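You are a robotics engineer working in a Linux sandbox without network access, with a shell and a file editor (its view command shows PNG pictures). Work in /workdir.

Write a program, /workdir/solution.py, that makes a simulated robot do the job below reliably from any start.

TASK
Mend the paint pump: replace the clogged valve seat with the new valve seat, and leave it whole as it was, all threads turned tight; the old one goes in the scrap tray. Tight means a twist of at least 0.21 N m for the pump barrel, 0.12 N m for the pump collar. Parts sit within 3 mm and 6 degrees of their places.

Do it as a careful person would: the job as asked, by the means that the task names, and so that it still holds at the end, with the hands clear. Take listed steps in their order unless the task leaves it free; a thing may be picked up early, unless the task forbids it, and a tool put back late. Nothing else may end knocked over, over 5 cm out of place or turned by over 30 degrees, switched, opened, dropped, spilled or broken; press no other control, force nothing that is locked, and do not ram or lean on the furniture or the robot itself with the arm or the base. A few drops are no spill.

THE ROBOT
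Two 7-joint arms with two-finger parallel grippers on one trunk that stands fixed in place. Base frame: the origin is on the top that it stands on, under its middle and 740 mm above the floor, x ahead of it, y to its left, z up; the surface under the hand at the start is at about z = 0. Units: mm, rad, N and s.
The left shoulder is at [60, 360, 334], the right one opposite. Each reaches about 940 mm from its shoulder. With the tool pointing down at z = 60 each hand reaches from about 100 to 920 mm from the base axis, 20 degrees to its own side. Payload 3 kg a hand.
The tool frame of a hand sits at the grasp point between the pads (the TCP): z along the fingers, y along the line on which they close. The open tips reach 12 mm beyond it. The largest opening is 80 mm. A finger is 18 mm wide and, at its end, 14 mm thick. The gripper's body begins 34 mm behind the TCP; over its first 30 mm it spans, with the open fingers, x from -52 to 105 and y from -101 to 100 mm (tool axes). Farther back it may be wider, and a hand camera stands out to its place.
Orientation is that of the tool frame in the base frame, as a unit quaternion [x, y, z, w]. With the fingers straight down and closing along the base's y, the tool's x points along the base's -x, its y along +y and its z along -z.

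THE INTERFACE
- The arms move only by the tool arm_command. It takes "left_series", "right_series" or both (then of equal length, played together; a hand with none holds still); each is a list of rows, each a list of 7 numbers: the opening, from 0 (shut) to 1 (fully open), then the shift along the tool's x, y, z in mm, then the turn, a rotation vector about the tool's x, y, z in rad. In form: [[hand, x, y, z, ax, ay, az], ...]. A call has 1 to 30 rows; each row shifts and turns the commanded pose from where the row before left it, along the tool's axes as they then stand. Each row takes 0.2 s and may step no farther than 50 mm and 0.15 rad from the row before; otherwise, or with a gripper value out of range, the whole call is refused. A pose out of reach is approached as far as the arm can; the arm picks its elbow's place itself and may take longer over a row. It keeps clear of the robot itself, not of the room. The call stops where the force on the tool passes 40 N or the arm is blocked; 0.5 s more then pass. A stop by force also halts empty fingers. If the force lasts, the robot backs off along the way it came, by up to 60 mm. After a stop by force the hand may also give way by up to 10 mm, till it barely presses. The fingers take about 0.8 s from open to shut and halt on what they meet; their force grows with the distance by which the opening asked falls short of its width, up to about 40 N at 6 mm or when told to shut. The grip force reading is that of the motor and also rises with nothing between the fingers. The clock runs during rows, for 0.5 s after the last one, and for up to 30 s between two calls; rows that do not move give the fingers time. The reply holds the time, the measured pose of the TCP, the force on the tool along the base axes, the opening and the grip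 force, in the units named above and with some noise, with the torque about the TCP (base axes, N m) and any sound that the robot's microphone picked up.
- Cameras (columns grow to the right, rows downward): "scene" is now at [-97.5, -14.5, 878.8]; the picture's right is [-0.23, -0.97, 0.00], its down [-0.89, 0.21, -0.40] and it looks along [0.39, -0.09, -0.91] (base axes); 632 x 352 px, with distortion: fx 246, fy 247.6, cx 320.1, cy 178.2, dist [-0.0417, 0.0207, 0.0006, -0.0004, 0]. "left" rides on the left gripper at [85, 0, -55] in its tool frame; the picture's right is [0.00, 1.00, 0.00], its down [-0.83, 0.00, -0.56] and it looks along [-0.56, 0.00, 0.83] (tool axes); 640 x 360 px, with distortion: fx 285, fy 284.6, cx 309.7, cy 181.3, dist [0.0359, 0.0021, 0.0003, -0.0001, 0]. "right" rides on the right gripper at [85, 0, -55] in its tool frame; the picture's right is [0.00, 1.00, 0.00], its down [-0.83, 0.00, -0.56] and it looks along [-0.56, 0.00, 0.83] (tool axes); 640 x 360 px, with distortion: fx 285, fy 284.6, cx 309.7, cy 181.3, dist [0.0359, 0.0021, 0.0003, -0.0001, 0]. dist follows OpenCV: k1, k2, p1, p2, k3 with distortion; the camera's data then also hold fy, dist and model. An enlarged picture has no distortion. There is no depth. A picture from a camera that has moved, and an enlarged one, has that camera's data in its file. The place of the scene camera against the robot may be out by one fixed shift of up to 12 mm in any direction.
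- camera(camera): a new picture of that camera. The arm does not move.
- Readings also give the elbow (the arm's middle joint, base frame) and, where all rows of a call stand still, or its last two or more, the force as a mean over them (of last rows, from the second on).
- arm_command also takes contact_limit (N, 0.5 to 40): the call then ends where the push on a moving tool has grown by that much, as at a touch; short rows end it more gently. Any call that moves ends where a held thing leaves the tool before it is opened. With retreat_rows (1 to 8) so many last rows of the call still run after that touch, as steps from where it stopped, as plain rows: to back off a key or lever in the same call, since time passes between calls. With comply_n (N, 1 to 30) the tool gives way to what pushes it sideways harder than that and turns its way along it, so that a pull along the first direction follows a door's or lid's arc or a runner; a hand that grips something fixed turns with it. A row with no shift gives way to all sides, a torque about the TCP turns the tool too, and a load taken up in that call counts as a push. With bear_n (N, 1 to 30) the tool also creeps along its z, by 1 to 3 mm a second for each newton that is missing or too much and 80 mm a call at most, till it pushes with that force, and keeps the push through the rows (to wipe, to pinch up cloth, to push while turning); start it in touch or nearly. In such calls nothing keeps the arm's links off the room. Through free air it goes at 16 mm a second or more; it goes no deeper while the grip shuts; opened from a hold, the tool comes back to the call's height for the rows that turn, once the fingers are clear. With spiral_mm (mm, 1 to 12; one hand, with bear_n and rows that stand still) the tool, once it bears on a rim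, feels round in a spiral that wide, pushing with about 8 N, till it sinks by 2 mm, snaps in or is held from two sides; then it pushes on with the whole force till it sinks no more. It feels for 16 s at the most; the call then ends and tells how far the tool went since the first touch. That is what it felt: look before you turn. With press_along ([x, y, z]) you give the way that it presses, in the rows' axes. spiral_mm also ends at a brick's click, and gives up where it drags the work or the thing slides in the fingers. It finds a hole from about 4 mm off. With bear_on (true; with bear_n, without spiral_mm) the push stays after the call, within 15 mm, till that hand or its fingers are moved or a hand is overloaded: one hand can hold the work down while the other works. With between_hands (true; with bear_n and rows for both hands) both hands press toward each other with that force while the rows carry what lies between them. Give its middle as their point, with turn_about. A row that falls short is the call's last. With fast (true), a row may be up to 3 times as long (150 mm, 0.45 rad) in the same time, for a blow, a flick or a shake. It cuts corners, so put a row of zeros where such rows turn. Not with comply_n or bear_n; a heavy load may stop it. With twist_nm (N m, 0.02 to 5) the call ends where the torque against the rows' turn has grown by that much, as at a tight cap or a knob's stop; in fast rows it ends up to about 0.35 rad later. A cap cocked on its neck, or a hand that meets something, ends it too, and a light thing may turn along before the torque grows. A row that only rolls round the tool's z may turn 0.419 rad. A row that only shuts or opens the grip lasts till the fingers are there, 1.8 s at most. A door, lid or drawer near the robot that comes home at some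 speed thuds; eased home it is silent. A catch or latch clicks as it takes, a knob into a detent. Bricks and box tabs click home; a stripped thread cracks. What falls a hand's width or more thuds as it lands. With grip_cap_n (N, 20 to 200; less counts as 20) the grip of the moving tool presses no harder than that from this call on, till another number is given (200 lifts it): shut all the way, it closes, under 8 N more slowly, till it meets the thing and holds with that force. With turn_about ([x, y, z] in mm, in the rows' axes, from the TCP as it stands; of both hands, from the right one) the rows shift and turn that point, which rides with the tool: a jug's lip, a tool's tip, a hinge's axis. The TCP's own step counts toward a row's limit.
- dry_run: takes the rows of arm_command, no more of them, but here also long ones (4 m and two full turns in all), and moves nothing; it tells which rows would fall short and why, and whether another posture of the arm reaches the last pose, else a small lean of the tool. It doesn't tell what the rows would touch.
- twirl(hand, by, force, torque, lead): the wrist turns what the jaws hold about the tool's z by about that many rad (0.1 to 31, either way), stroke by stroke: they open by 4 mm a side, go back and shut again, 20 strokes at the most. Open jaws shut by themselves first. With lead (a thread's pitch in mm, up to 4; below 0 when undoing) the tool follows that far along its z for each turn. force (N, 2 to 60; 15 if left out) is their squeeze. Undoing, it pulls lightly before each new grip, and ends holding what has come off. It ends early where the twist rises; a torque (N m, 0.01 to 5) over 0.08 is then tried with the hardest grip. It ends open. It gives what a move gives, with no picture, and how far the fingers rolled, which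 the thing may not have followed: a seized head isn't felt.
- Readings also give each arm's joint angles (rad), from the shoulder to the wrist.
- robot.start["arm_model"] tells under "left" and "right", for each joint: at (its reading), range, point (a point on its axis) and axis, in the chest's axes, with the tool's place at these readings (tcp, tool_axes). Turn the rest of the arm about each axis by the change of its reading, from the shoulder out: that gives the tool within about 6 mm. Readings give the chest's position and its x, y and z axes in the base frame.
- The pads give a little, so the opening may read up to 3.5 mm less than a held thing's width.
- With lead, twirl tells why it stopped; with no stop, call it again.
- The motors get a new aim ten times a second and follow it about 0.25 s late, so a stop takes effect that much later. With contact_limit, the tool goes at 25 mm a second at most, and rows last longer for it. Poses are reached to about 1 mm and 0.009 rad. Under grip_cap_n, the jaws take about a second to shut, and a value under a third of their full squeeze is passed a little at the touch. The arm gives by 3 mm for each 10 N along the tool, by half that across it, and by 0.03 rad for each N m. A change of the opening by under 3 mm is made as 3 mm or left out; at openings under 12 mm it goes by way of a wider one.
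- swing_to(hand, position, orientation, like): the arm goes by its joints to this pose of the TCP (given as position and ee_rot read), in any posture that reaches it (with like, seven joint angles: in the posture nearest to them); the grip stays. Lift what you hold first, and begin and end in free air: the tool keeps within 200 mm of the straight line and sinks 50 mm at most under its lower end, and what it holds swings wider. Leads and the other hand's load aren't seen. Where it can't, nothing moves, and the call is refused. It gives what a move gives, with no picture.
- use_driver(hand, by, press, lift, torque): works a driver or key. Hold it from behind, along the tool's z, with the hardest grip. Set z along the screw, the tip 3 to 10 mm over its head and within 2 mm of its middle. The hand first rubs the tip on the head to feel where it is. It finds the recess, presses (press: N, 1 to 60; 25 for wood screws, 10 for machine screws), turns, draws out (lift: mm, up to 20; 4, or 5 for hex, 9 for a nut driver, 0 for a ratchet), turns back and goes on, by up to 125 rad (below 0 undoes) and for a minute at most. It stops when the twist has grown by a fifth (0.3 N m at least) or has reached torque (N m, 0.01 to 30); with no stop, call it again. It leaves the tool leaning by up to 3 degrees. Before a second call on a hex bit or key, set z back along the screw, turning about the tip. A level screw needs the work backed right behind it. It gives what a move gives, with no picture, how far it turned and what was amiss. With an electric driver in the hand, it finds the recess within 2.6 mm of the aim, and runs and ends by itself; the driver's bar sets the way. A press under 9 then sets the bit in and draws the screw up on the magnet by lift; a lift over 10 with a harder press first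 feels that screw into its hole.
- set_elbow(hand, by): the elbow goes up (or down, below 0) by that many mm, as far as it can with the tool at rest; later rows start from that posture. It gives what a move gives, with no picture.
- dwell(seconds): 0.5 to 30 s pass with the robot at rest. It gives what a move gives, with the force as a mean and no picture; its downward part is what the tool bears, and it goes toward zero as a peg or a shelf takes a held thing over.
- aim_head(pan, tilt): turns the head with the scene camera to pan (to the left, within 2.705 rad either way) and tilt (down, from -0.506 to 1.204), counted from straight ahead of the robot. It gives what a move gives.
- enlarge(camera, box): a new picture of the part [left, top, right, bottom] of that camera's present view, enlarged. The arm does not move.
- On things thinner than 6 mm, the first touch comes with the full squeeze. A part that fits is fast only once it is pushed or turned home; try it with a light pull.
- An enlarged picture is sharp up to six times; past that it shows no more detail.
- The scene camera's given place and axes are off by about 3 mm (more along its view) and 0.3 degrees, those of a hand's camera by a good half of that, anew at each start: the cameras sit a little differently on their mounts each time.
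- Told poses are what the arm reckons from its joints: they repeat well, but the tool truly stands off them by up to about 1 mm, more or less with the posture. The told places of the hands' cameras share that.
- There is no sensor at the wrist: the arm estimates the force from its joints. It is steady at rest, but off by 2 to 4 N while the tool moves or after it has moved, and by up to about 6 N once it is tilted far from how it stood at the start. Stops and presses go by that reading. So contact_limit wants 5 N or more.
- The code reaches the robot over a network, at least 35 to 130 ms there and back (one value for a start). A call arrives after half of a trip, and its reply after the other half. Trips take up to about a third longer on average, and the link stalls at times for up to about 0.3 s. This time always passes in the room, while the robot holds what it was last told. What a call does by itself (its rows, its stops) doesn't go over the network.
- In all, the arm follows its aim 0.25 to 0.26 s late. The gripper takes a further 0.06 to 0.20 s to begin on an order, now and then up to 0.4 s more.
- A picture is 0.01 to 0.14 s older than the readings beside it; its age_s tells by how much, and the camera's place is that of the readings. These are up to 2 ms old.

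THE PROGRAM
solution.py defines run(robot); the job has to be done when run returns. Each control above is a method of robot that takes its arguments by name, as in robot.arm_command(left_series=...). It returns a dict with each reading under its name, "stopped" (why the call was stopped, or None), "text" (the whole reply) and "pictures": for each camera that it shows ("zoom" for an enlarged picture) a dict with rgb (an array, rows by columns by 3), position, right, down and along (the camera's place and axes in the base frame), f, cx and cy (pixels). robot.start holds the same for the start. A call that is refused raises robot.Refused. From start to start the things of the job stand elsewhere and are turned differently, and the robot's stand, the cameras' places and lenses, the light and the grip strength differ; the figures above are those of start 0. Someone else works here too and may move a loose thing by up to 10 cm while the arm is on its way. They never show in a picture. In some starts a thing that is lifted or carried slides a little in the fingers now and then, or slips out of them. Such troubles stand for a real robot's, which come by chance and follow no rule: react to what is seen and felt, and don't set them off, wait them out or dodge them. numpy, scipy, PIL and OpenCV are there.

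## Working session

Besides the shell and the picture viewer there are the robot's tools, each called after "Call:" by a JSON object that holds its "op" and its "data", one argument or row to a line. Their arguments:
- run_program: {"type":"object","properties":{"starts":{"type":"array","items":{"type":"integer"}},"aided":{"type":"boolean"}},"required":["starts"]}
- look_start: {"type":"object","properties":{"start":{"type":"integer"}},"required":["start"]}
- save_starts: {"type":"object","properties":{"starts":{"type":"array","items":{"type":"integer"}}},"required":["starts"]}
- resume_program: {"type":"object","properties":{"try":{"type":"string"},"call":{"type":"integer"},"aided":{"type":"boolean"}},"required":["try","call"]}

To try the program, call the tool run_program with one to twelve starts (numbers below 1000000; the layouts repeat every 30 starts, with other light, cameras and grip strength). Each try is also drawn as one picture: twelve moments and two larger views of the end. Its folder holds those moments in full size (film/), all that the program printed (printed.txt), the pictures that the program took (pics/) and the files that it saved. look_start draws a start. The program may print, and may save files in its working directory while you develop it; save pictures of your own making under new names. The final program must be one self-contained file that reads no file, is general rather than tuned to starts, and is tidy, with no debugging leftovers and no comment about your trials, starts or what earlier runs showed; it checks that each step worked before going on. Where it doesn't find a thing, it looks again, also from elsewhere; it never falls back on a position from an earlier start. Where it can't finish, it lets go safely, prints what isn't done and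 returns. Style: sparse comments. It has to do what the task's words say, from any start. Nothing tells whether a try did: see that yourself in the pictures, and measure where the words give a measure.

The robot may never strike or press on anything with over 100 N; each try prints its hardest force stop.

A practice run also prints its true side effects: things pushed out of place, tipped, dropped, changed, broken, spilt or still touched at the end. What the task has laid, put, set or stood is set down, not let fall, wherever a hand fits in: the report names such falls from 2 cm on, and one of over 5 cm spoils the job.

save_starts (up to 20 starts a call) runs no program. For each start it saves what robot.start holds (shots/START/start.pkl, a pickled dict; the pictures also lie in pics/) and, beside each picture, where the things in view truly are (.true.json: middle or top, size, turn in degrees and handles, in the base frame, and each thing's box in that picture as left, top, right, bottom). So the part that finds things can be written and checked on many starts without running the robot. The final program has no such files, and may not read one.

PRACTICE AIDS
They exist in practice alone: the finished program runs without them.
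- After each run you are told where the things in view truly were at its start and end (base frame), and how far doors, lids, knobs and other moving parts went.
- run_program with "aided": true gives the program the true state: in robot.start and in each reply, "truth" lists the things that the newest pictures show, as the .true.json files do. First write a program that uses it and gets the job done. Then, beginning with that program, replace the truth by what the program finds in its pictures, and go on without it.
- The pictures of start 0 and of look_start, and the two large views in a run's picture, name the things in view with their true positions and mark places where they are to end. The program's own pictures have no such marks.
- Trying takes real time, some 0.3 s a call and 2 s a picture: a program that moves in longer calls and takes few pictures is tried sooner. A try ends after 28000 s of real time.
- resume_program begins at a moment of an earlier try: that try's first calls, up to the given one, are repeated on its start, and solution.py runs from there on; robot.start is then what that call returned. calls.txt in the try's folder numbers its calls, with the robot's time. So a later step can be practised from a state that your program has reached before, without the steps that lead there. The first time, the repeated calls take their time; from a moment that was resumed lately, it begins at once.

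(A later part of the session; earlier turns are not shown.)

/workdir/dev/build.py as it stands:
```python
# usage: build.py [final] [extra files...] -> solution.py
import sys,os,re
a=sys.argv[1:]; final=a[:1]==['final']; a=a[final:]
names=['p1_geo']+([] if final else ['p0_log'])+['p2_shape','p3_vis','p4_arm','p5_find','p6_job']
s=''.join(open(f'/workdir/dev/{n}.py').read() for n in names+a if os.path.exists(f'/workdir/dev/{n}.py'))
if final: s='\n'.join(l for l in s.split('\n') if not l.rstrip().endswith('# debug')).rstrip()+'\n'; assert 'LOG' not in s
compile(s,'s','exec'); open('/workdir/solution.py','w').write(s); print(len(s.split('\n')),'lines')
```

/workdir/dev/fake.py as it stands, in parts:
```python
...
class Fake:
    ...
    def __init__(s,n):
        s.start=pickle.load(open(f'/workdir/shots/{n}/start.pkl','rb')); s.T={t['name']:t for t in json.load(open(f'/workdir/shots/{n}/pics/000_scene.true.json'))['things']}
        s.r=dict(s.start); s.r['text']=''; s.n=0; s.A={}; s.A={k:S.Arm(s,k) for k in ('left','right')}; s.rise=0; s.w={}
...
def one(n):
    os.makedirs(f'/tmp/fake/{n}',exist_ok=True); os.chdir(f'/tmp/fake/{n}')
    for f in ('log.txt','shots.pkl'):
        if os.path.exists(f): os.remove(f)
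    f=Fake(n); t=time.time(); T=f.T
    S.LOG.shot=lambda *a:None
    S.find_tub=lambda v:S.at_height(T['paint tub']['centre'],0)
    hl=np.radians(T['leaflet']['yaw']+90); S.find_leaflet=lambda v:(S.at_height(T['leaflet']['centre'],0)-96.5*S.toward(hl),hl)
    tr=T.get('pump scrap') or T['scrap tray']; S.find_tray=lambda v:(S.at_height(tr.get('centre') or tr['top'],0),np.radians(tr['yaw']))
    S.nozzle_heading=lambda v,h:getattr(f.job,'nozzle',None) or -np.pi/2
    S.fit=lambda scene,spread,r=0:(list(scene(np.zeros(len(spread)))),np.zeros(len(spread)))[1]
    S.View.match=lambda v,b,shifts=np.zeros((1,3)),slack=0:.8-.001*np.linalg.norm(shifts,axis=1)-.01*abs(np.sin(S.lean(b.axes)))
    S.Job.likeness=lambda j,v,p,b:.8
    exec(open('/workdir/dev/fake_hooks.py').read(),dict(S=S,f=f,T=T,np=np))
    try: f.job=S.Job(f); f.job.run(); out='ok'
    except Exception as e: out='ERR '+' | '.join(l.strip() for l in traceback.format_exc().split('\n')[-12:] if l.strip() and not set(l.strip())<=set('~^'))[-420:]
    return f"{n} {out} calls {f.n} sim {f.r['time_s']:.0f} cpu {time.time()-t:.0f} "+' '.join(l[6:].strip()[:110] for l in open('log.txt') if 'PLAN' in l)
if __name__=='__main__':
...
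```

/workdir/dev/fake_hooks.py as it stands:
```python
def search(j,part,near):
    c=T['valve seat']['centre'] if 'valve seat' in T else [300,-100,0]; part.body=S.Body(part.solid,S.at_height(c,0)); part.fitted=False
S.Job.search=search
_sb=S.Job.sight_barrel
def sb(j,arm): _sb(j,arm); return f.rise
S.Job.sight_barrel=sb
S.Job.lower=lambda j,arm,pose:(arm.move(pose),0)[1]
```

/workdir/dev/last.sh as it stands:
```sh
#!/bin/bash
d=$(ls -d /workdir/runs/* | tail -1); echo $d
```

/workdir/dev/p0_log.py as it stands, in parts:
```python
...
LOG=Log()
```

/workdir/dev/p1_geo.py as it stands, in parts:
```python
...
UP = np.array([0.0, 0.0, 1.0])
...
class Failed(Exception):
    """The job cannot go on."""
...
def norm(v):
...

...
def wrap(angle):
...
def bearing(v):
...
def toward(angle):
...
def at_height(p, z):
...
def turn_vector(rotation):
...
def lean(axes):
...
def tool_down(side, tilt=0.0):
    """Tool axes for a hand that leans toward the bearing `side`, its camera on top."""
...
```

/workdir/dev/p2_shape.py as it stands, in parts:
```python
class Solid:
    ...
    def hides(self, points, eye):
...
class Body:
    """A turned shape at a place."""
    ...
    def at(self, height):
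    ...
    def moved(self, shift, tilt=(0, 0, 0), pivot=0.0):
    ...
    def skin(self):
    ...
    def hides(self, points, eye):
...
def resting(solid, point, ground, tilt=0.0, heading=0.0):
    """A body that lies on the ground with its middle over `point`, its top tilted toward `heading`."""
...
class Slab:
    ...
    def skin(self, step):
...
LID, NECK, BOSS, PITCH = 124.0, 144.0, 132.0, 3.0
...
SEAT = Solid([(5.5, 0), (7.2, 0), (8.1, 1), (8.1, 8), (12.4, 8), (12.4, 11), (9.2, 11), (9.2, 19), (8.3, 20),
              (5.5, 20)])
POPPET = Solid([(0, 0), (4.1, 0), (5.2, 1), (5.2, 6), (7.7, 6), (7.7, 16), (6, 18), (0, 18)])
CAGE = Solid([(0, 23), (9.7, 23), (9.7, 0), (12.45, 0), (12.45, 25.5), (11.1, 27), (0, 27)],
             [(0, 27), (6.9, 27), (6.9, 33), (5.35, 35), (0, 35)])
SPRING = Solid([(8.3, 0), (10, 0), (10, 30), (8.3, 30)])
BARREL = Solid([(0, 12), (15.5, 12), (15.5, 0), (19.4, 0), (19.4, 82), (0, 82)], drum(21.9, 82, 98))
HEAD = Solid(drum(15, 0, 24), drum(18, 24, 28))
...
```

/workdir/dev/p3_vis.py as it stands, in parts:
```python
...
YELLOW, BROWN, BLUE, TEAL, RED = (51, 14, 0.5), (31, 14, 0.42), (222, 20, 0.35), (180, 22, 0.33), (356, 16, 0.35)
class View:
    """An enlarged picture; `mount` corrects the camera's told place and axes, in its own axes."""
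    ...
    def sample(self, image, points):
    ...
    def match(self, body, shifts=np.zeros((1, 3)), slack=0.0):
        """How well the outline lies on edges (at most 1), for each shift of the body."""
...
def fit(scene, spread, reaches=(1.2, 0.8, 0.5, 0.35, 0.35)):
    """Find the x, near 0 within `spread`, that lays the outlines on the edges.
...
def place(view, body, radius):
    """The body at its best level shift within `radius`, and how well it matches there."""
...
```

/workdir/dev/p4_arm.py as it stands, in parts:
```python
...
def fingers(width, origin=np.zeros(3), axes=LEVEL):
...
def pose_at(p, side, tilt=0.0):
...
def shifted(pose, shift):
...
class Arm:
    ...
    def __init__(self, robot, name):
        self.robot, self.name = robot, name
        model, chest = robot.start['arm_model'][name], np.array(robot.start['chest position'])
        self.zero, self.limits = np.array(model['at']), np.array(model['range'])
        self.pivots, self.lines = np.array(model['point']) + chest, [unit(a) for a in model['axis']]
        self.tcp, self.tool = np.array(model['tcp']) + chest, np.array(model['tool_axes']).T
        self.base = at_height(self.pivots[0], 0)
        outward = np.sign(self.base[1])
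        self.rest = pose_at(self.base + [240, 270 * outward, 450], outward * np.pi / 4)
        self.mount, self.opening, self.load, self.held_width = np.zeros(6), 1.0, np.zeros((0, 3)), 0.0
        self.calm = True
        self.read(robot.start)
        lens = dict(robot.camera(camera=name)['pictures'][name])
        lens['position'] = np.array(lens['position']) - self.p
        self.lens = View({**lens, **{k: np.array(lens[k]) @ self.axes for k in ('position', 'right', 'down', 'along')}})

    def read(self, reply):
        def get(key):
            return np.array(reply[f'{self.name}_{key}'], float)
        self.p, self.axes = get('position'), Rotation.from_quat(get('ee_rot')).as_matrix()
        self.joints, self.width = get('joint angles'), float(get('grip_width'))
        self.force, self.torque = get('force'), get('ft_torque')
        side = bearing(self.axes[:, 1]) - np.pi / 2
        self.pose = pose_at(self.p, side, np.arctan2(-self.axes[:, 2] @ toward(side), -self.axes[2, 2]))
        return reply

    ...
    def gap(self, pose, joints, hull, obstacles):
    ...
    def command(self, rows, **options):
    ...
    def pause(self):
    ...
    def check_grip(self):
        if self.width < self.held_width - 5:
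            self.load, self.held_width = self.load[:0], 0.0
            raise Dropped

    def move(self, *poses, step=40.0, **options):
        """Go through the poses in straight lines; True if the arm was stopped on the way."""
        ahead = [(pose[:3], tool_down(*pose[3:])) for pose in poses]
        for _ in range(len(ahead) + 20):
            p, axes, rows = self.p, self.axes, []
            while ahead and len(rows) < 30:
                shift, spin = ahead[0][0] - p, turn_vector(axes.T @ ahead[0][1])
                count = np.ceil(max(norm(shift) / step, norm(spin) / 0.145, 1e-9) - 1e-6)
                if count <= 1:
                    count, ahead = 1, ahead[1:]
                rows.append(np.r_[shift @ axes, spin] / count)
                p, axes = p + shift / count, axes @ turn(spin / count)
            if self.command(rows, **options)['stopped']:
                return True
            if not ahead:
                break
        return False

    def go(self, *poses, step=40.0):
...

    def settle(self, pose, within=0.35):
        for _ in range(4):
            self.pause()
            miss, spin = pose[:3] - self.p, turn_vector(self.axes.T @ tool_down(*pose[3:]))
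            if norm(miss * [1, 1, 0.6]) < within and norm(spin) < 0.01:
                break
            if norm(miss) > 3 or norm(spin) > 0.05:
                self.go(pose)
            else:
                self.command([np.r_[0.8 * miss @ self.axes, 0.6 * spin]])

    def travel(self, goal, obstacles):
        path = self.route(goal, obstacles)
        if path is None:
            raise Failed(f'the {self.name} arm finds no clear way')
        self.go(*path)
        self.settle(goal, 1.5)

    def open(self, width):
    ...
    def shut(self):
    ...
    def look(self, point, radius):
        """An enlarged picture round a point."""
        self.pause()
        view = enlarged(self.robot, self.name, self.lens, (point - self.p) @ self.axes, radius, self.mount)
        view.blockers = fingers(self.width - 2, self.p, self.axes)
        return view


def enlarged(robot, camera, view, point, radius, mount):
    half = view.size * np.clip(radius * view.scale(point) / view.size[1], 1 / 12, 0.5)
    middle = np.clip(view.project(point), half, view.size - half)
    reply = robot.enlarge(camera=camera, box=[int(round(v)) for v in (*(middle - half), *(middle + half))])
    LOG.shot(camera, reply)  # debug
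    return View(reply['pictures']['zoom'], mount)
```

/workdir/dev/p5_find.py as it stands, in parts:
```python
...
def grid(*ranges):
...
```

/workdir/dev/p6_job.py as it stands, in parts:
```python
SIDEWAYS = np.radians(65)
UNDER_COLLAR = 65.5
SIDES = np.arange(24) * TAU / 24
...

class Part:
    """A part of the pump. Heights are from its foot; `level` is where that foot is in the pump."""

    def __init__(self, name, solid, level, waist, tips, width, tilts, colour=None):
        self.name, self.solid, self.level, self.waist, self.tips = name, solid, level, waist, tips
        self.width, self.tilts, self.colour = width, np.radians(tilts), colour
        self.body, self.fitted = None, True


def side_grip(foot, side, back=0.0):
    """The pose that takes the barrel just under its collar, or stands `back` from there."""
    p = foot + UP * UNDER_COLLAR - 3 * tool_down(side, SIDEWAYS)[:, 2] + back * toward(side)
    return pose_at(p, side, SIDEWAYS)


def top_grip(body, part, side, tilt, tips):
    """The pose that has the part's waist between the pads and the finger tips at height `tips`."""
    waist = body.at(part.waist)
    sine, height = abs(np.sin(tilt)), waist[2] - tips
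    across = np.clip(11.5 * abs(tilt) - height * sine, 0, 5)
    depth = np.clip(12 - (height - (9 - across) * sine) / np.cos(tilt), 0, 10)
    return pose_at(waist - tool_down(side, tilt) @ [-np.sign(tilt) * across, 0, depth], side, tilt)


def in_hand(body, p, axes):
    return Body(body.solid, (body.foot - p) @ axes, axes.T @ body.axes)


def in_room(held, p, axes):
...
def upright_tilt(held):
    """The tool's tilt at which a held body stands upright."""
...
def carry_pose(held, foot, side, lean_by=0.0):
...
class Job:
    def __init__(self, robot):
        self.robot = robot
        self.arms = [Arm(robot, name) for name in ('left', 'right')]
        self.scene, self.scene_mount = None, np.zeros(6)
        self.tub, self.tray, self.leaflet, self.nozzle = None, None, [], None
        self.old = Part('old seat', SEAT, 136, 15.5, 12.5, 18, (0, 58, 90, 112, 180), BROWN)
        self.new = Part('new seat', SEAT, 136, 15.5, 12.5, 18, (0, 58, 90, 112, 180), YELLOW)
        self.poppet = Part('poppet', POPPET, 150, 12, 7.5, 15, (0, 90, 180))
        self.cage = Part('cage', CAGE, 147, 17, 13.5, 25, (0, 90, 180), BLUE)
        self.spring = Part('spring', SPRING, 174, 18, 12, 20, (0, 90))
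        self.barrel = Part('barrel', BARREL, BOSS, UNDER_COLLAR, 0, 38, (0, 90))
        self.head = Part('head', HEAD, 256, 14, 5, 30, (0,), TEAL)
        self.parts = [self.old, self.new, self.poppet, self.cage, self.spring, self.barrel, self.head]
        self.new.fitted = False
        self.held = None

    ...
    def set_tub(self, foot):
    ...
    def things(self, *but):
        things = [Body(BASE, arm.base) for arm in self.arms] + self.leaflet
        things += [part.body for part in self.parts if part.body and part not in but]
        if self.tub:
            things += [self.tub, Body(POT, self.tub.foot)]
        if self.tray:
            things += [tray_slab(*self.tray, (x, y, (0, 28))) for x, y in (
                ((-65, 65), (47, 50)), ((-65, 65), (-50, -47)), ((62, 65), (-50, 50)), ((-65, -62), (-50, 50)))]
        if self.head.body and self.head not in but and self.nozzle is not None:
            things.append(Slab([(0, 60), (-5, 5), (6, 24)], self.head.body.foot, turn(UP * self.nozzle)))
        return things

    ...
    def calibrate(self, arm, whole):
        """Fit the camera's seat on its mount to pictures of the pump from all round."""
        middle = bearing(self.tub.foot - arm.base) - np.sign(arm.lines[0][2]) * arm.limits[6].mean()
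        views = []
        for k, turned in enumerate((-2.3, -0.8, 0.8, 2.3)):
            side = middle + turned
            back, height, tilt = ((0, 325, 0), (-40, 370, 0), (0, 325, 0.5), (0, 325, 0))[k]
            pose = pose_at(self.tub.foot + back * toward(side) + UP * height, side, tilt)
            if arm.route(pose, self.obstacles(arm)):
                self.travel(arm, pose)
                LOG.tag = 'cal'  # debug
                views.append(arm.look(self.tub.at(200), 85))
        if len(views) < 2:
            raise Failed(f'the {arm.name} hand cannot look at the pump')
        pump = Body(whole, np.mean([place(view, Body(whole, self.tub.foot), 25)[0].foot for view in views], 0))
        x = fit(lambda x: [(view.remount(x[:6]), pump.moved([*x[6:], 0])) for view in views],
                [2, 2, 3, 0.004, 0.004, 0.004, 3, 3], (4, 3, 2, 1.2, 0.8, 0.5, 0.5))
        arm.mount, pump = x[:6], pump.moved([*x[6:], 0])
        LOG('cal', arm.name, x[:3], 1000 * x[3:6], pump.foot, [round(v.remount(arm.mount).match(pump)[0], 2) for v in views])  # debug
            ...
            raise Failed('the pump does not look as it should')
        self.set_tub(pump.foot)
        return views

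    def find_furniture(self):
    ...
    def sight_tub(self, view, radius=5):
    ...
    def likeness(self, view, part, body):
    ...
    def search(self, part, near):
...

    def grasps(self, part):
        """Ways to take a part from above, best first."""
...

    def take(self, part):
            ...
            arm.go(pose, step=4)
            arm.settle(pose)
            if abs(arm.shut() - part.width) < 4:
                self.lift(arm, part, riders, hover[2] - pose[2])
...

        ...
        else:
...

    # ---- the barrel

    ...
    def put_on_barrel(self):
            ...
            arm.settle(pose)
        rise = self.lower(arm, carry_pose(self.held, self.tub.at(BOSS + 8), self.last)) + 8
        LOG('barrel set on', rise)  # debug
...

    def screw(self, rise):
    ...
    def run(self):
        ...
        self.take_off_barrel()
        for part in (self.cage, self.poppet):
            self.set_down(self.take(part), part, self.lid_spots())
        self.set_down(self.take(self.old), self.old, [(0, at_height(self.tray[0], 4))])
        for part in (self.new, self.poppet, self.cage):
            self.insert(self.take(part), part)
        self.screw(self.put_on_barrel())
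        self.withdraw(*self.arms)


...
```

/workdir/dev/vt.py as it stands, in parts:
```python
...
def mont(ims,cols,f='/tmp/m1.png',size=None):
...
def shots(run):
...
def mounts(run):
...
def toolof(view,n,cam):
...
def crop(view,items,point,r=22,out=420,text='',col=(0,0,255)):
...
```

```bash
cd /workdir && tail -n +2 $(dev/last.sh)/log.txt | cut -c1-70
```

```text
   2.6 dwell [ 0.8  0.8 -0.1] [6. 1. 1.]
   2.6 dwell [ 0.8  0.8 -0.1] [6. 1. 1.]
   2.6 dwell [ 0.8  0.8 -0.1] [6. 1. 1.]
   2.6 dwell [ 0.8  0.8 -0.1] [6. 1. 1.]
   2.6 dwell [ 0.8  0.8 -0.1] [6. 1. 1.]
   2.6 dwell [ 0.8  0.8 -0.1] [6. 1. 1.]
   2.6 dwell [ 0.8  0.8 -0.1] [6. 1. 1.]
   2.6 dwell [ 0.8  0.8 -0.1] [6. 1. 1.]
   2.6 zero [ 0.8  0.8 -0.1] [6. 1. 1.]
   2.6 zero [ 0.8  0.8 -0.1] [6. 1. 1.]
   2.6 zero [ 0.8  0.8 -0.1] [6. 1. 1.]
   2.6 x+.3 [ 0.6 -0.3 -0.2] [6. 1. 1.]
   2.6   d [ 0.6 -0.3 -0.2] [6. 1. 1.]
   2.6   d [ 0.6 -0.3 -0.2] [6. 1. 1.]
   2.6 x+.3 [-0.3  0.  -0.5] [6. 1. 1.]
   2.6   d [-0.2  0.  -0.5] [6. 1. 1.]
   2.6   d [-0.2  0.  -0.5] [6. 1. 1.]
   2.6 x+.3 [-0.2 -0.1 -0.4] [5. 3. 1.]
   2.6   d [-0.2  0.  -0.5] [5. 3. 1.]
   2.6   d [-0.2  0.  -0.5] [5. 3. 1.]
   2.6 z1.5 [-0.3  0.1 -2. ] [5. 3. 1.]
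   2.6 z1.5 [-0.3  0.1 -3.8] [5. 3. 1.]
   2.6 z1.5 [-0.2 -0.1 -5.3] [5. 3. 1.]
   2.6 z1.5 [-0.6  0.  -6.5] [ 4. -1.  1.]
   2.6 z1.5 [-0.4  0.2 -8. ] [6. 1. 1.]
   2.6 z1.5 [-0.6 -0.2 -9.2] [6. 1. 1.]
   2.6 z9 [ -0.1  -0.2 -18.3] [6. 1. 1.]
   2.6 z9 [  0.   -0.1 -27.1] [ 4. -1.  1.]
   2.6 z9 [ -0.3   0.1 -36.4] [6. 1. 1.]
   2.6 z-9 [ -0.7  -0.1 -27.6] [ 4. -1.  1.]
   2.6 z9c [ -0.3  -0.2 -37.2] [6. 1. 1.]
   2.6 z-9 [ -0.5   0.  -27.7] [ 4. -1.  1.]
   2.6 z9c [ -0.4  -0.3 -37. ] [5. 3. 1.]
   2.6 z-9 [ -0.8  -0.4 -27.7] [ 4. -1.  1.]
   2.6 z9c [ -0.8  -0.1 -36.7] [5. 3. 1.]
   2.6 dwell2 [ -0.7  -0.2 -36.5] [6. 1. 1.]
   2.6 dwell2 [ -0.7  -0.2 -36.5] [6. 1. 1.]
   2.6 dwell2 [ -0.7  -0.1 -36.5] [6. 1. 1.]
   2.6 dwell2 [ -0.7  -0.1 -36.5] [6. 1. 1.]
```

```bash
cd /workdir
cat > /tmp/t.py <<'E'
exec(open('dev/vt.py').read())
G={'cage':(CAGE,147,17,24.5),'poppet':(POPPET,150,12,14.3),'old seat':(SEAT,136,15.5,17.4),'new seat':(SEAT,0,15.5,17.4)}
ims=[]
for n in (0,3):
  run=f'023_start{n}'; S=shots(run); M=mounts(run); seen=set()
  for i,s in enumerate(S[:46]):
    k,_,name=s['tag'].partition(' ')
    if k not in('gripped','carried','over'): continue
    sol,z,waist,w=G[name]; v=View(s['pic'],M[s['cam']]); p,A=toolof(v,n,s['cam']); d={0:1.08,3:.65}[n]; p=p+A[:,1]*d; v.blockers=fingers(w-2,p,A)
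    across=A[:,1]; ahead=np.cross(across,UP)
    if k=='gripped':
        if name in seen: z=124
        seen.add(name); b=Body(sol,at_height(p,z))
        if name=='cage': v.blockers.append(Body(SPRING,b.at(27)))
        b,sc=place(v,b,3); held=Body(sol,(b.foot-p)@A,A.T@b.axes); print(n,i,s['tag'],held.foot,round(sc,2))
    b=Body(sol,p+A@held.foot,A@held.axes)
    if name=='cage' and k!='gripped': v.blockers.append(Body(SPRING,b.at(27),b.axes))
    body=lambda x:b.moved(x[:3]@[ahead,UP,across],across*x[3],waist)
    x=fit(lambda x:[(v,body(x))],[.2,1.5,.2,.03],(1,.7,.5,.35,.3))
    print('     ',i,k,x[:3],round(np.degrees(x[3]),1),v.match(b),v.match(body(x)))
    if n==0 and k!='gripped': ims.append(crop(v,[b,body(x)],b.at(sol.height/2),20,300,text=f"{i} {s['tag']}"))
mont(ims[:10],5)
E
python3 /tmp/t.py
```

```text
0 22 gripped cage [-0.07 -0.29 26.  ] 0.54
      22 gripped [-0.03  0.16  0.  ] 0.9 [0.54] [0.59]
      23 carried [ 0.    0.33 -0.02] 0.3 [0.61] [0.67]
0 25 gripped poppet [-1.25  0.26 19.83] 0.54
      25 gripped [-0.02  0.4   0.02] -1.7 [0.54] [0.58]
      26 carried [ 0.01 -0.23  0.02] -1.7 [0.44] [0.56]
0 28 gripped old seat [-0.55  0.42 24.95] 0.4
      28 gripped [-0.01  0.17 -0.06] -1.1 [0.4] [0.42]
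      29 carried [-0.02 -0.55 -0.23] 0.7 [0.53] [0.53]
0 32 gripped new seat [-0.1   0.02 24.33] 0.64
      32 gripped [-0.21  0.38 -0.02] -0.6 [0.64] [0.63]
      33 over [-0.23  0.33 -0.03] -0.3 [0.7] [0.71]
      34 over [-0.17  0.37  0.01] -1.3 [0.72] [0.71]
0 38 gripped poppet [ 0.42 -0.08 20.21] 0.56
      38 gripped [-0.04  0.33  0.1 ] -1.1 [0.56] [0.55]
      39 over [-0.09  0.07  0.02] 0.7 [0.53] [0.53]
      40 over [-0.06 -0.01 -0.01] 1.0 [0.62] [0.62]
0 43 gripped cage [-1.39  0.09 26.41] 0.56
      43 gripped [-0.07 -0.48 -0.13] 1.7 [0.56] [0.65]
      44 over [-0.02 -0.38 -0.11] 1.6 [0.55] [0.59]
      45 over [-0.01 -0.39 -0.19] 1.5 [0.56] [0.6]
3 22 gripped cage [ 0.49  0.02 25.25] 0.57
      22 gripped [-0.05  0.16 -0.  ] 0.7 [0.57] [0.64]
      23 carried [ 0.    0.15 -0.01] 0.5 [0.65] [0.69]
3 25 gripped poppet [-0.38  0.07 20.04] 0.52
      25 gripped [-0.03  0.12 -0.1 ] -0.6 [0.52] [0.51]
      26 carried [-0.01  0.11 -0.06] -1.0 [0.57] [0.59]
3 28 gripped old seat [ 0.4   0.22 25.97] 0.49
      28 gripped [-0.08  0.33  0.  ] -1.6 [0.49] [0.58]
      29 carried [-0.05 -0.08 -0.13] 1.0 [0.61] [0.59]
3 31 gripped new seat [ 5.71 -0.07 26.11] 0.61
      31 gripped [-0.24  0.4   0.03] -0.7 [0.61] [0.63]
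      32 over [-0.07 -0.23 -0.03] 2.0 [0.77] [0.7]
      33 over [-0.09 -0.26 -0.03] 1.9 [0.73] [0.68]
3 36 gripped poppet [ 0.77  0.13 19.62] 0.6
      36 gripped [-0.04  0.31 -0.03] -1.2 [0.6] [0.63]
      37 over [-0.08 -0.09 -0.04] 1.3 [0.51] [0.54]
      38 over [-0.05 -0.23 -0.04] 2.2 [0.48] [0.49]
3 41 gripped cage [-3.93 -0.08 25.77] 0.27
      41 gripped [ 0.    0.15 -0.02] -0.4 [0.27] [0.25]
      42 over [-0.   -0.28 -0.03] 0.2 [0.44] [0.53]
      43 over [-0.02 -0.48  0.12] 0.8 [0.48] [0.57]
      44 over [-0.01 -0.51 -0.06] 1.0 [0.42] [0.5]
      45 over [-0.02 -0.47 -0.24] 0.8 [0.42] [0.49]
```

View /tmp/m1.png

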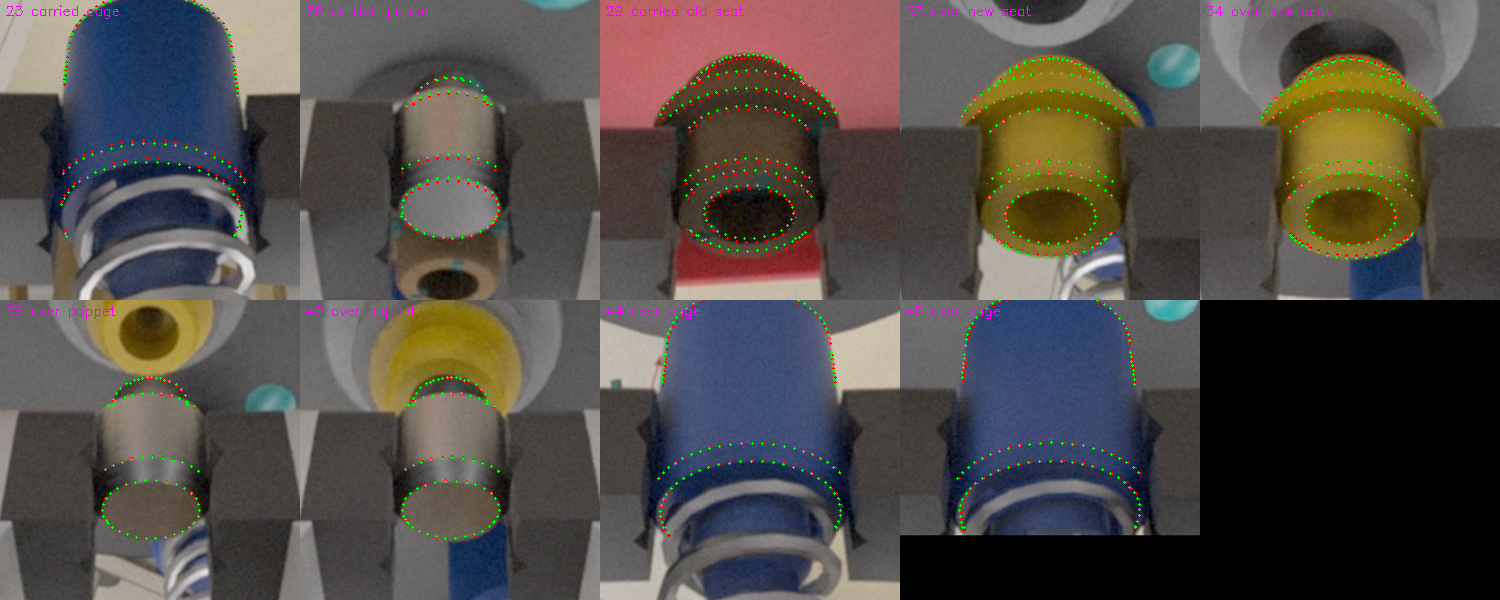

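```bash
cd /workdir && python3 - <<'E'
p='dev/p4_arm.py'; s=open(p).read()
s=s.replace("""        self.calm = True
        self.read(robot.start)""","""        self.calm, self.offset = True, np.zeros(3)
        self.read(robot.start)""")
s=s.replace("""        self.p, self.axes = get('position'), Rotation.from_quat(get('ee_rot')).as_matrix()
""","""        self.axes = Rotation.from_quat(get('ee_rot')).as_matrix()
        self.p = get('position') + self.axes @ self.offset
""")
s=s.replace("self.width < self.held_width - 5","self.width < self.held_width - 3")
s=s.replace("""        ahead = [(pose[:3], tool_down(*pose[3:])) for pose in poses]
        for _ in range(len(ahead) + 20):
            p, axes, rows = self.p, self.axes, []""","""        ahead = [(pose[:3] - axes @ self.offset, axes) for pose in poses for axes in [tool_down(*pose[3:])]]
        for _ in range(len(ahead) + 20):
            p, axes, rows = self.p - self.axes @ self.offset, self.axes, []""")
i=s.index("    def settle("); j=s.index("    def travel(")
s=s[:i]+'''    def nudge(self, shift, step=4.0, **options):
        """Shift the tool without turning it; True if it was stopped on the way."""
        count = int(np.clip(np.ceil(norm(shift) / step), 1, 30))
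        return bool(self.command([np.r_[shift @ self.axes / count, 0, 0, 0]] * count, **options)['stopped'])

    def settle(self, pose, within=0.4, point=np.zeros(3)):
        """Bring a point of the tool to where the pose has it."""
        axes = tool_down(*pose[3:])
        for k in range(6):
            self.pause()
            miss = pose[:3] - self.p + (axes - self.axes) @ point
            if norm(miss) > 4 or norm(turn_vector(self.axes.T @ axes)) > 0.013 + 0.002 * k:
                self.go(pose, step=15)
            elif norm(miss * [1, 1, 0.5]) > within + 0.04 * k:
                self.nudge(0.75 * miss)
            else:
                break

'''+s[j:]
s=s.replace("self.settle(goal, 1.5)","self.settle(goal, 2.5)")
s=s.replace("""        view = enlarged(self.robot, self.name, self.lens, (point - self.p) @ self.axes, radius, self.mount)
""","""        local = (point - self.p) @ self.axes + self.offset
        view = enlarged(self.robot, self.name, self.lens, local, radius, self.mount)
""")
s=s.replace('''

def enlarged(''','''
    def centre_fingers(self):
        """Put the tool's point on the plane about which the open fingers look alike."""
        view = self.look(self.p + 5 * self.axes[:, 2], 45)
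        y, z = np.meshgrid(np.arange(3, 17, 0.2) + self.width / 2, np.arange(-2.0, 11))
        face, light = np.dstack([np.full_like(y, 9), y, z]), view.soft.mean(2)

        def symmetry(shift):
            a, b = (np.diff(view.sample(light, self.p + (face * [1, k, 1] + shift) @ self.axes.T)) for k in (1, -1))
            return (a * b).sum() / (norm(a) * norm(b) + 1e-9)

        shift = max(grid((0, 1), (-3, 3, 0.05), (0, 1)), key=symmetry)
        LOG('fingers', self.name, shift[1], symmetry(shift))  # debug
        if symmetry(shift) > 0.6:
            self.offset, self.p = self.offset + shift, self.p + self.axes @ shift


def enlarged(''')
open(p,'w').write(s)

p='dev/p6_job.py'; s=open(p).read()
i=s.index("class Part:"); j=s.index("def in_hand")
s=s[:i]+'''class Part:
    """A part of the pump. `level` is the height of its foot there, `band` the stretch to hold it by."""

    def __init__(self, name, solid, level, band, width, tilts, colour=None):
        self.name, self.solid, self.level, self.band = name, solid, level, band
        self.width, self.tilts, self.colour = width, np.radians(tilts), colour
        self.waist, self.body, self.fitted = np.mean(band), None, True


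def side_grip(foot, side, back=0.0):
    """The pose that takes the barrel just under its collar, or stands `back` from there."""
    p = foot + UP * UNDER_COLLAR - 3 * tool_down(side, SIDEWAYS)[:, 2] + back * toward(side)
    return pose_at(p, side, SIDEWAYS)


def top_grip(part, side, tilt, ground):
    """The pose that has most of the part's band on the pads, the finger tips neither below it nor on the ground."""
    axes, body = tool_down(side, tilt), part.body
    places = body.at(part.waist) - grid((-9, 9.1, 0.5), (0, 1), (0, 12, 0.25)) @ axes.T
    tips = places[:, None] + np.array([(9, 0, 12), (-9, 0, 12), (10, 0, -34), (-10, 0, -34)]) @ axes.T
    free = (tips[..., 2] > ground + 1.5).all(1) & ((tips - body.foot) @ body.axes[:, 2] > part.band[0]).all(1)
    band = (np.array([body.at(h) for h in np.linspace(*part.band, 9)]) - places[:, None]) @ axes
    inside = np.minimum(np.maximum(9 - np.abs(band[..., 0]), 0), np.maximum(12 - band[..., 2], 0)).mean(1)
    inside = free * (inside - 0.01 * np.abs(band[:, 4, 0]))
    return pose_at(places[inside.argmax()], side, tilt) if inside.max() > 1.6 else None


'''+s[j:]
i=s.index("        self.old = Part("); j=s.index("        self.parts = [")
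s=s[:i]+'''        self.old = Part('old seat', SEAT, 136, (12.3, 19), 18, (0, 58, 90, 112, 180), BROWN)
        self.new = Part('new seat', SEAT, 136, (12.3, 19), 18, (0, 58, 90, 112, 180), YELLOW)
        self.poppet = Part('poppet', POPPET, 150, (7.3, 16), 15, (0, 90, 180))
        self.cage = Part('cage', CAGE, 147, (13.8, 25.5), 25, (0, 90, 180), BLUE)
        self.spring = Part('spring', SPRING, 174, (12, 29), 20, (0, 90))
        self.barrel = Part('barrel', BARREL, BOSS, (56, 78), 38, (0, 90))
        self.head = Part('head', HEAD, 256, (5, 23), 30, (0,), TEAL)
'''+s[j:]
s=s.replace("""        self.set_tub(pump.foot)
        return views""","""        self.set_tub(pump.foot)
        arm.centre_fingers()
        return views""")
i=s.index("    def grasps(self"); j=s.index("    # ---- the barrel")
s=s[:i]+'''    def clearance(self, arm, part, poses, obstacles):
        """Room for the hand; the finger tips may come closer to things than the rest of it."""
        hull = arm.hull(part.width + 14)
        tips = hull[:, 2] > -14
        points = hull[tips] @ tool_down(*poses[-1][3:]).T + poses[-1][:3]
        if min(o.gap(points).min() for o in obstacles) < 0.3:
            return -1.0
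        return min(arm.room(poses, hull[~tips], obstacles) - 4, 12)

    def hidden(self, arm, pose, body, things):
        eye = pose[:3] + tool_down(*pose[3:]) @ arm.lens.eye
        return np.any([thing.hides(body.skin(), eye) for thing in things], 0).mean()

    def puts(self, arm, part, held, spots):
        """Ways to bring a held part to one of the spots (merit, place on the ground, tilt)."""
        obstacles = self.obstacles(arm, part, *self.riders(part))
        for merit, point, tilt in spots:
            for side in SIDES:
                body = resting(part.solid, point, point[2], abs(tilt), side + np.pi * (tilt < 0))
                pose = carry_pose(held, body.foot, side, tilt)
                room = self.clearance(arm, part, [shifted(pose, UP * 45), pose], obstacles)
                if room > 0:
                    yield room + merit - abs(wrap(side - arm.pose[3])), body.foot, side, tilt

    def grasps(self, part, spots):
        """The best way to take a part that also lets it be put at one of the spots."""
        body, riders, options = part.body, self.riders(part), []
        heading, ground = bearing(body.axes[:, 2]), self.ground(body.at(part.waist))
        level = np.sin(lean(body.axes)) < 0.1
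        for tilt in (0.0,) if riders else (0, 0.15, -0.15, 0.3, -0.3, 0.45, -0.45, -0.53, 0.6, 0.72, 0.82):
            if options and max(o[0] for o in options) > 10 - 12 * abs(tilt):
                break
            for arm in self.arms:
                obstacles, can_put = self.obstacles(arm, part, *riders), None
                for side in SIDES if level else (heading, heading + np.pi):
                    pose = top_grip(part, side, tilt, ground)
                    if pose is None:
                        continue
                    hover = shifted(pose, UP * (part.solid.height + 22 * len(riders) + 22))
                    room = self.clearance(arm, part, [hover, pose], obstacles)
                    if room > 0 and (can_put is None or not level):
                        held = in_hand(body, pose[:3], tool_down(side, tilt))
                        can_put = any(merit > 1 for merit, *_ in self.puts(arm, part, held, spots))
                    if room > 0 and can_put:
                        turning = abs(wrap(side - arm.pose[3])) if norm(arm.p - arm.rest[:3]) > 20 else 3
                        hidden = self.hidden(arm, hover, body, self.things(part, *riders, self.tub))
                        options.append((room - 12 * abs(tilt) - turning - 12 * hidden * (not part.fitted), arm, pose, hover))
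        return max(options, key=lambda o: o[0])[1:] if options else None

    def take(self, part, spots):
        for attempt in range(6):
            way = self.grasps(part, spots)
            if way is None:
                raise Failed(f'the {part.name} cannot be reached')
            arm, pose, hover = way
            LOG('PLAN', part.name[:3], arm.name[0], np.degrees(pose[3:]).round())  # debug
            arm.open(part.width + 14)
            self.travel(arm, hover)
            LOG.tag = 'take ' + part.name  # debug
            expected, riders = part.body, self.riders(part)
            view = self.look(arm, expected.at(8), 42)
            if part.fitted:
                self.sight_tub(view)
            body, _ = place(view, part.body, 2 if part.fitted else 12)
            LOG('take', part.name, body.foot, round(_, 2), round(self.likeness(view, part, body), 2))  # debug
            if self.likeness(view, part, body) < 0.3:
                self.search(part, expected.foot)
                continue
            for p in (*riders, part):
                p.body = p.body.moved(body.foot - part.body.foot)
            if norm(body.foot - expected.foot) > 5:
                continue
            pose, hover = (shifted(p, body.foot - expected.foot) for p in (pose, hover))
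            arm.go(hover, shifted(pose, UP * 8), step=15)
            arm.go(pose, step=4)
            arm.settle(pose)
            if abs(arm.shut() - part.width) < 3:
                LOG.tag = 'gripped ' + part.name  # debug
                body, _ = place(self.look(arm, body.at(10), 30), body, 2.5)
                LOG('   gripped', (body.foot - part.body.foot) @ arm.axes, round(_, 2))  # debug
                for p in (*riders, part):
                    p.body = p.body.moved(body.foot - part.body.foot)
                self.lift(arm, part, riders, hover[2] - pose[2])
                return arm
            arm.open(part.width + 14)
            arm.go(hover)
        raise Failed(f'the {part.name} cannot be gripped')

    def lift(self, arm, part, riders, height):
        self.held, self.carried = in_hand(part.body, arm.p, arm.axes), [part, *riders]
        arm.load = np.vstack([in_hand(p.body, arm.p, arm.axes).skin() for p in self.carried])
        arm.held_width = arm.width
        for p in self.carried:
            p.body, p.fitted = None, False
        arm.nudge(UP * 12)
        arm.nudge(UP * (height - 12), 12)

    def sight_held(self, arm, part, view):
        """Find whether the part has slid or swung in the fingers."""
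        known = in_room(self.held, arm.p, arm.axes)
        view.blockers += [Body(p.solid, known.at(p.level - part.level), known.axes) for p in self.carried[1:]]
        across, ahead = arm.axes[:, 1], np.cross(arm.axes[:, 1], UP)
        shifts = grid((-1.5, 1.6, 0.5), (part.band[0] - part.band[1] - 2, 1, 0.5)) @ [ahead, UP]
        tries = []
        for tilt in np.arange(-0.3, 0.31, 0.06):
            body = known.moved([0, 0, 0], across * tilt, part.waist)
            scores = view.match(body, shifts, 0.4) - 0.03 * np.abs(shifts @ ahead) - 0.2 * abs(tilt)
            tries.append((scores.max(), body.moved(shifts[scores.argmax()])))
        found = [(view.match(known)[0] + 0.12, known)]
        for bonus, first in ((0.05, known), (0, max(tries, key=lambda t: t[0])[1])):
            def body(x):
                return first.moved(x[:3] @ [ahead, UP, across], across * x[3], part.waist)
            best = body(fit(lambda x: [(view, body(x))], [0.2, 1.5, 0.2, 0.03], (1.0, 0.7, 0.5, 0.35, 0.3)))
            found.append((view.match(best)[0] + bonus, best))
        score, best = max(found, key=lambda t: t[0])
        LOG('   held', part.name, (best.foot - known.foot) @ np.c_[ahead, across, UP], 'tilt', round(np.degrees(upright_tilt(in_hand(best, arm.p, arm.axes)) - upright_tilt(self.held)), 1), np.array([f[0] for f in found]))  # debug
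        self.held = in_hand(best, arm.p, arm.axes)
        view.blockers.append(best)

    def lower(self, arm, level, force=6):
        """Go straight down to a touch; how far above the level the held part's foot ends."""
        arm.nudge(UP * (level - 3 - in_room(self.held, arm.p, arm.axes).foot[2]), 1.5, contact_limit=force)
        return in_room(self.held, arm.p, arm.axes).foot[2] - level

    def release(self, arm, part, body):
        part.body, self.held = body, None
        for rider in self.carried[1:]:
            rider.body = Body(rider.solid, body.at(rider.level - part.level))
        arm.open(part.width + 14)
        arm.nudge(UP * (part.solid.height + 22 * len(self.carried)), 10)

    def carry(self, arm, part, spots, height):
        """Bring the held part over the best of the spots; gives its place, the hand's side and the tilt."""
        options = list(self.puts(arm, part, self.held, spots))
        if not options:
            raise Failed(f'there is no room to set the {part.name} down')
        foot, side, tilt = max(options, key=lambda o: o[0])[1:]
        self.travel(arm, carry_pose(self.held, foot + UP * height, side, tilt))
        LOG.tag = 'carried ' + part.name  # debug
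        self.sight_held(arm, part, self.look(arm, in_room(self.held, arm.p, arm.axes).at(8), 34))
        return foot, side, tilt

    def set_down(self, part, spots):
        arm = self.take(part, spots)
        foot, side, tilt = self.carry(arm, part, spots, 40)
        arm.go(carry_pose(self.held, foot + UP * 5, side, tilt), step=8)
        short = self.lower(arm, foot[2], 5)
        LOG('set down', part.name, round(short, 1))  # debug
        body = in_room(self.held, arm.p, arm.axes)
        self.release(arm, part, body.moved(-UP * short) if tilt else Body(part.solid, at_height(body.foot, foot[2])))

    def lid_spots(self):
        others = [p.body.foot for p in self.parts if p.body and not p.fitted]
        spots = [self.tub.at(LID) + 54 * toward(angle) for angle in SIDES[::3]]
        return [(0.05 * min([90, *(norm(s - o) for o in others)]), s, 0.0) for s in spots
                if all(norm(s - o) > 45 for o in others)]

    def insert(self, part):
        entry = max([NECK] + [p.level + p.solid.height for p in self.parts if p.fitted])
        arm = self.take(part, [(0, self.tub.at(part.level), 0.0)])
        _, side, _ = self.carry(arm, part, [(0, self.tub.at(part.level), 0.0)], entry - part.level + 28)
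        for aside in (0, 0, 1, -1, 2, -2):
            arm.go(carry_pose(self.held, self.tub.at(entry + 4), side), step=8)
            LOG.tag = 'over ' + part.name  # debug
            view = self.look(arm, self.tub.at((entry + 150) / 2), 42)
            self.sight_held(arm, part, view)
            self.sight_tub(view)
            aim = self.tub.at(entry + 2) + 0.7 * aside * toward(side)
            arm.settle(carry_pose(self.held, aim, side), 0.35, self.held.foot)
            short = self.lower(arm, part.level, 7)
            LOG('insert', part.name, round(short, 1), in_room(self.held, arm.p, arm.axes).foot - self.tub.foot)  # debug
            if short < 1.8:
                break
            arm.nudge(UP * (entry + 8 - part.level - short), 3)
        else:
            raise Failed(f'the {part.name} does not go into its place')
        self.release(arm, part, Body(part.solid, self.tub.at(part.level)))
        for p in self.carried:
            p.fitted = True
        LOG.tag = 'after ' + part.name; v = self.look(arm, part.body.at(5), 42); self.sight_tub(v); b, s = place(v, part.body, 3); LOG('   after', b.foot - part.body.foot, s)  # debug

'''+s[j:]
s=s.replace("        if self.tub:\n            things +=","        if self.tub and self.tub not in but:\n            things +=")
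s=s.replace("rise = self.lower(arm, carry_pose(self.held, self.tub.at(BOSS + 8), self.last)) + 8","rise = self.lower(arm, BOSS + 8) + 8")
s=s.replace("""            arm.settle(pose)
        rise =""","""            arm.settle(pose, 0.4, self.held.foot)
        rise =""")
s=s.replace("""        arm.settle(pose)
        for height in""","""        arm.settle(pose, 0.4, self.held.foot)
        for height in""")
s=s.replace("UNDER_COLLAR = 65.5","UNDER_COLLAR = 67.0")
i=s.index("        for part in (self.cage, self.poppet):"); j=s.index("        self.screw(self.put")
s=s[:i]+'''        for part in (self.cage, self.poppet):
            self.set_down(part, self.lid_spots())
        self.set_down(self.old, [(0, at_height(self.tray[0], 4), 0.0)])
        for part in (self.new, self.poppet, self.cage):
            self.insert(part)
'''+s[j:]
open(p,'w').write(s)
# grid must be defined before use at call time only
E
python3 - <<'E'
import json,glob
# full truth per layout for the fake
T={}
for n in range(20):
    d={}
    for f in glob.glob(f'/workdir/shots/{n}/pics/000_*.true.json'):
        for t in json.load(open(f))['things']: d[t['name']]=t
    print(n,[k[:9] for k in ('paint tub','pump barrel','valve seat','pump scrap','leaflet') if k not in d],end='; ')
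E
```

```text
0 []; 1 ['paint tub']; 2 ['paint tub', 'valve sea']; 3 []; 4 []; 5 []; 6 ['paint tub']; 7 ['paint tub']; 8 ['paint tub']; 9 []; 10 ['paint tub']; 11 ['paint tub']; 12 []; 13 ['paint tub']; 14 []; 15 ['paint tub']; 16 ['paint tub']; 17 []; 18 []; 19 []; 
```

```bash
cd /workdir && python3 - <<'E'
s=open('dev/fake.py').read()
s=s.replace("s.T={t['name']:t for t in json.load(open(f'/workdir/shots/{n}/pics/000_scene.true.json'))['things']}","s.T={t['name']:t for c in ('left','right','scene') for t in json.load(open(f'/workdir/shots/{n}/pics/000_{c}.true.json'))['things']}")
s=s.replace("T['paint tub']['centre']","(T.get('paint tub') or T['pump barrel'])['centre']")
s=s.replace("[-420:]","[-200:]").replace("l[6:].strip()[:110]","l[12:].strip()[:110]")
open('dev/fake.py','w').write(s)
s=open('dev/fake_hooks.py').read()
s=s.replace("S.Job.lower=lambda j,arm,pose:(arm.move(pose),0)[1]","S.Job.lower=lambda j,arm,level,force=6:(arm.nudge(S.UP*(level-S.in_room(j.held,arm.p,arm.axes).foot[2])),0)[1]")
open('dev/fake_hooks.py','w').write(s)
E
python3 dev/build.py;  OMP_NUM_THREADS=1 python3 dev/fake.py $(seq 0 19) | cut -c1-330 | sed 's/\. */ /g; s/  */ /g'
```

```text
1396 lines
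0 ok calls 188 sim 441 cpu 5 cag l [60 0 ] pop l [60 0 ] old l [60 0 ] new l [30 0 ] pop l [30 0 ] cag l [30 0 ]
1 ok calls 190 sim 456 cpu 8 cag l [45 0 ] pop l [45 0 ] old l [30 0 ] new l [165 -26 ] pop l [0 0 ] cag l [0 0 ]
2 ok calls 190 sim 461 cpu 6 cag r [0 0 ] pop r [0 0 ] old r [0 0 ] new r [120 0 ] pop r [120 0 ] cag r [135 0 ]
3 ok calls 191 sim 456 cpu 6 cag l [75 0 ] pop l [60 0 ] old l [60 0 ] new l [135 -9 ] pop l [195 0 ] cag l [195 0 ]
4 ERR avel | arm travel(pose, self obstacles(arm)) | File "/workdir/solution py", line 603, in travel | raise Failed(f'the {self name} arm finds no clear way') | sol Failed: the right arm finds no clear way calls 180 sim 319 cpu 7 cag r [0 0 ] pop r [0 0 ] old r [ 0 -17 ]
5 ok calls 190 sim 457 cpu 6 cag l [60 0 ] pop l [60 0 ] old l [60 0 ] new l [165 0 ] pop l [195 0 ] cag l [195 0 ]
6 ok calls 193 sim 462 cpu 8 cag r [0 0 ] pop r [0 0 ] old r [0 9 ] new r [30 -9 ] pop r [0 0 ] cag r [0 0 ]
7 ok calls 189 sim 440 cpu 6 cag l [75 0 ] pop l [60 0 ] old l [60 0 ] new l [45 0 ] pop l [45 0 ] cag l [45 0 ]
8 ok calls 190 sim 458 cpu 7 cag l [60 0 ] pop l [60 0 ] old l [60 0 ] new l [ 90 -17 ] pop l [30 0 ] cag l [30 0 ]
9 ok calls 188 sim 442 cpu 6 cag l [60 0 ] pop l [60 0 ] old l [60 0 ] new l [15 0 ] pop l [15 0 ] cag l [15 0 ]
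10 ERR avel | arm travel(pose, self obstacles(arm)) | File "/workdir/solution py", line 603, in travel | raise Failed(f'the {self name} arm finds no clear way') | sol Failed: the right arm finds no clear way calls 104 sim 260 cpu 10 cag r [0 0 ] pop r [0 0 ] old r [105 41 ] new r [105 -26 ]
11 ok calls 188 sim 447 cpu 6 cag l [45 0 ] pop l [45 0 ] old l [210 26 ] new l [315 0 ] pop l [0 0 ] cag l [0 0 ]
12 ok calls 193 sim 463 cpu 7 cag r [0 0 ] pop r [0 0 ] old r [120 34 ] new r [120 0 ] pop r [120 0 ] cag r [135 0 ]
13 ok calls 189 sim 449 cpu 6 cag l [75 0 ] pop l [60 0 ] old l [270 17 ] new l [270 0 ] pop l [255 0 ] cag l [255 0 ]
14 ok calls 271 sim 544 cpu 8 cag r [0 0 ] pop r [0 0 ] old r [ 0 -26 ] new r [ 30 -17 ] pop r [0 0 ] cag r [0 0 ]
15 ok calls 188 sim 440 cpu 6 cag l [60 0 ] pop l [60 0 ] old l [60 0 ] new l [45 0 ] pop l [45 0 ] cag l [45 0 ]
16 ok calls 193 sim 477 cpu 8 cag r [0 0 ] pop r [0 0 ] old r [ 15 -26 ] new r [30 0 ] pop r [0 0 ] cag r [0 0 ]
17 ok calls 193 sim 459 cpu 6 cag r [0 0 ] pop r [0 0 ] old r [0 9 ] new r [330 0 ] pop r [330 0 ] cag r [330 0 ]
18 ok calls 194 sim 471 cpu 7 cag r [0 0 ] pop r [0 0 ] old r [ 0 -17 ] new r [120 -26 ] pop r [105 0 ] cag r [135 0 ]
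19 ok calls 189 sim 442 cpu 5 cag l [75 0 ] pop l [60 0 ] old l [60 0 ] new l [30 0 ] pop l [30 0 ] cag l [30 0 ]
```

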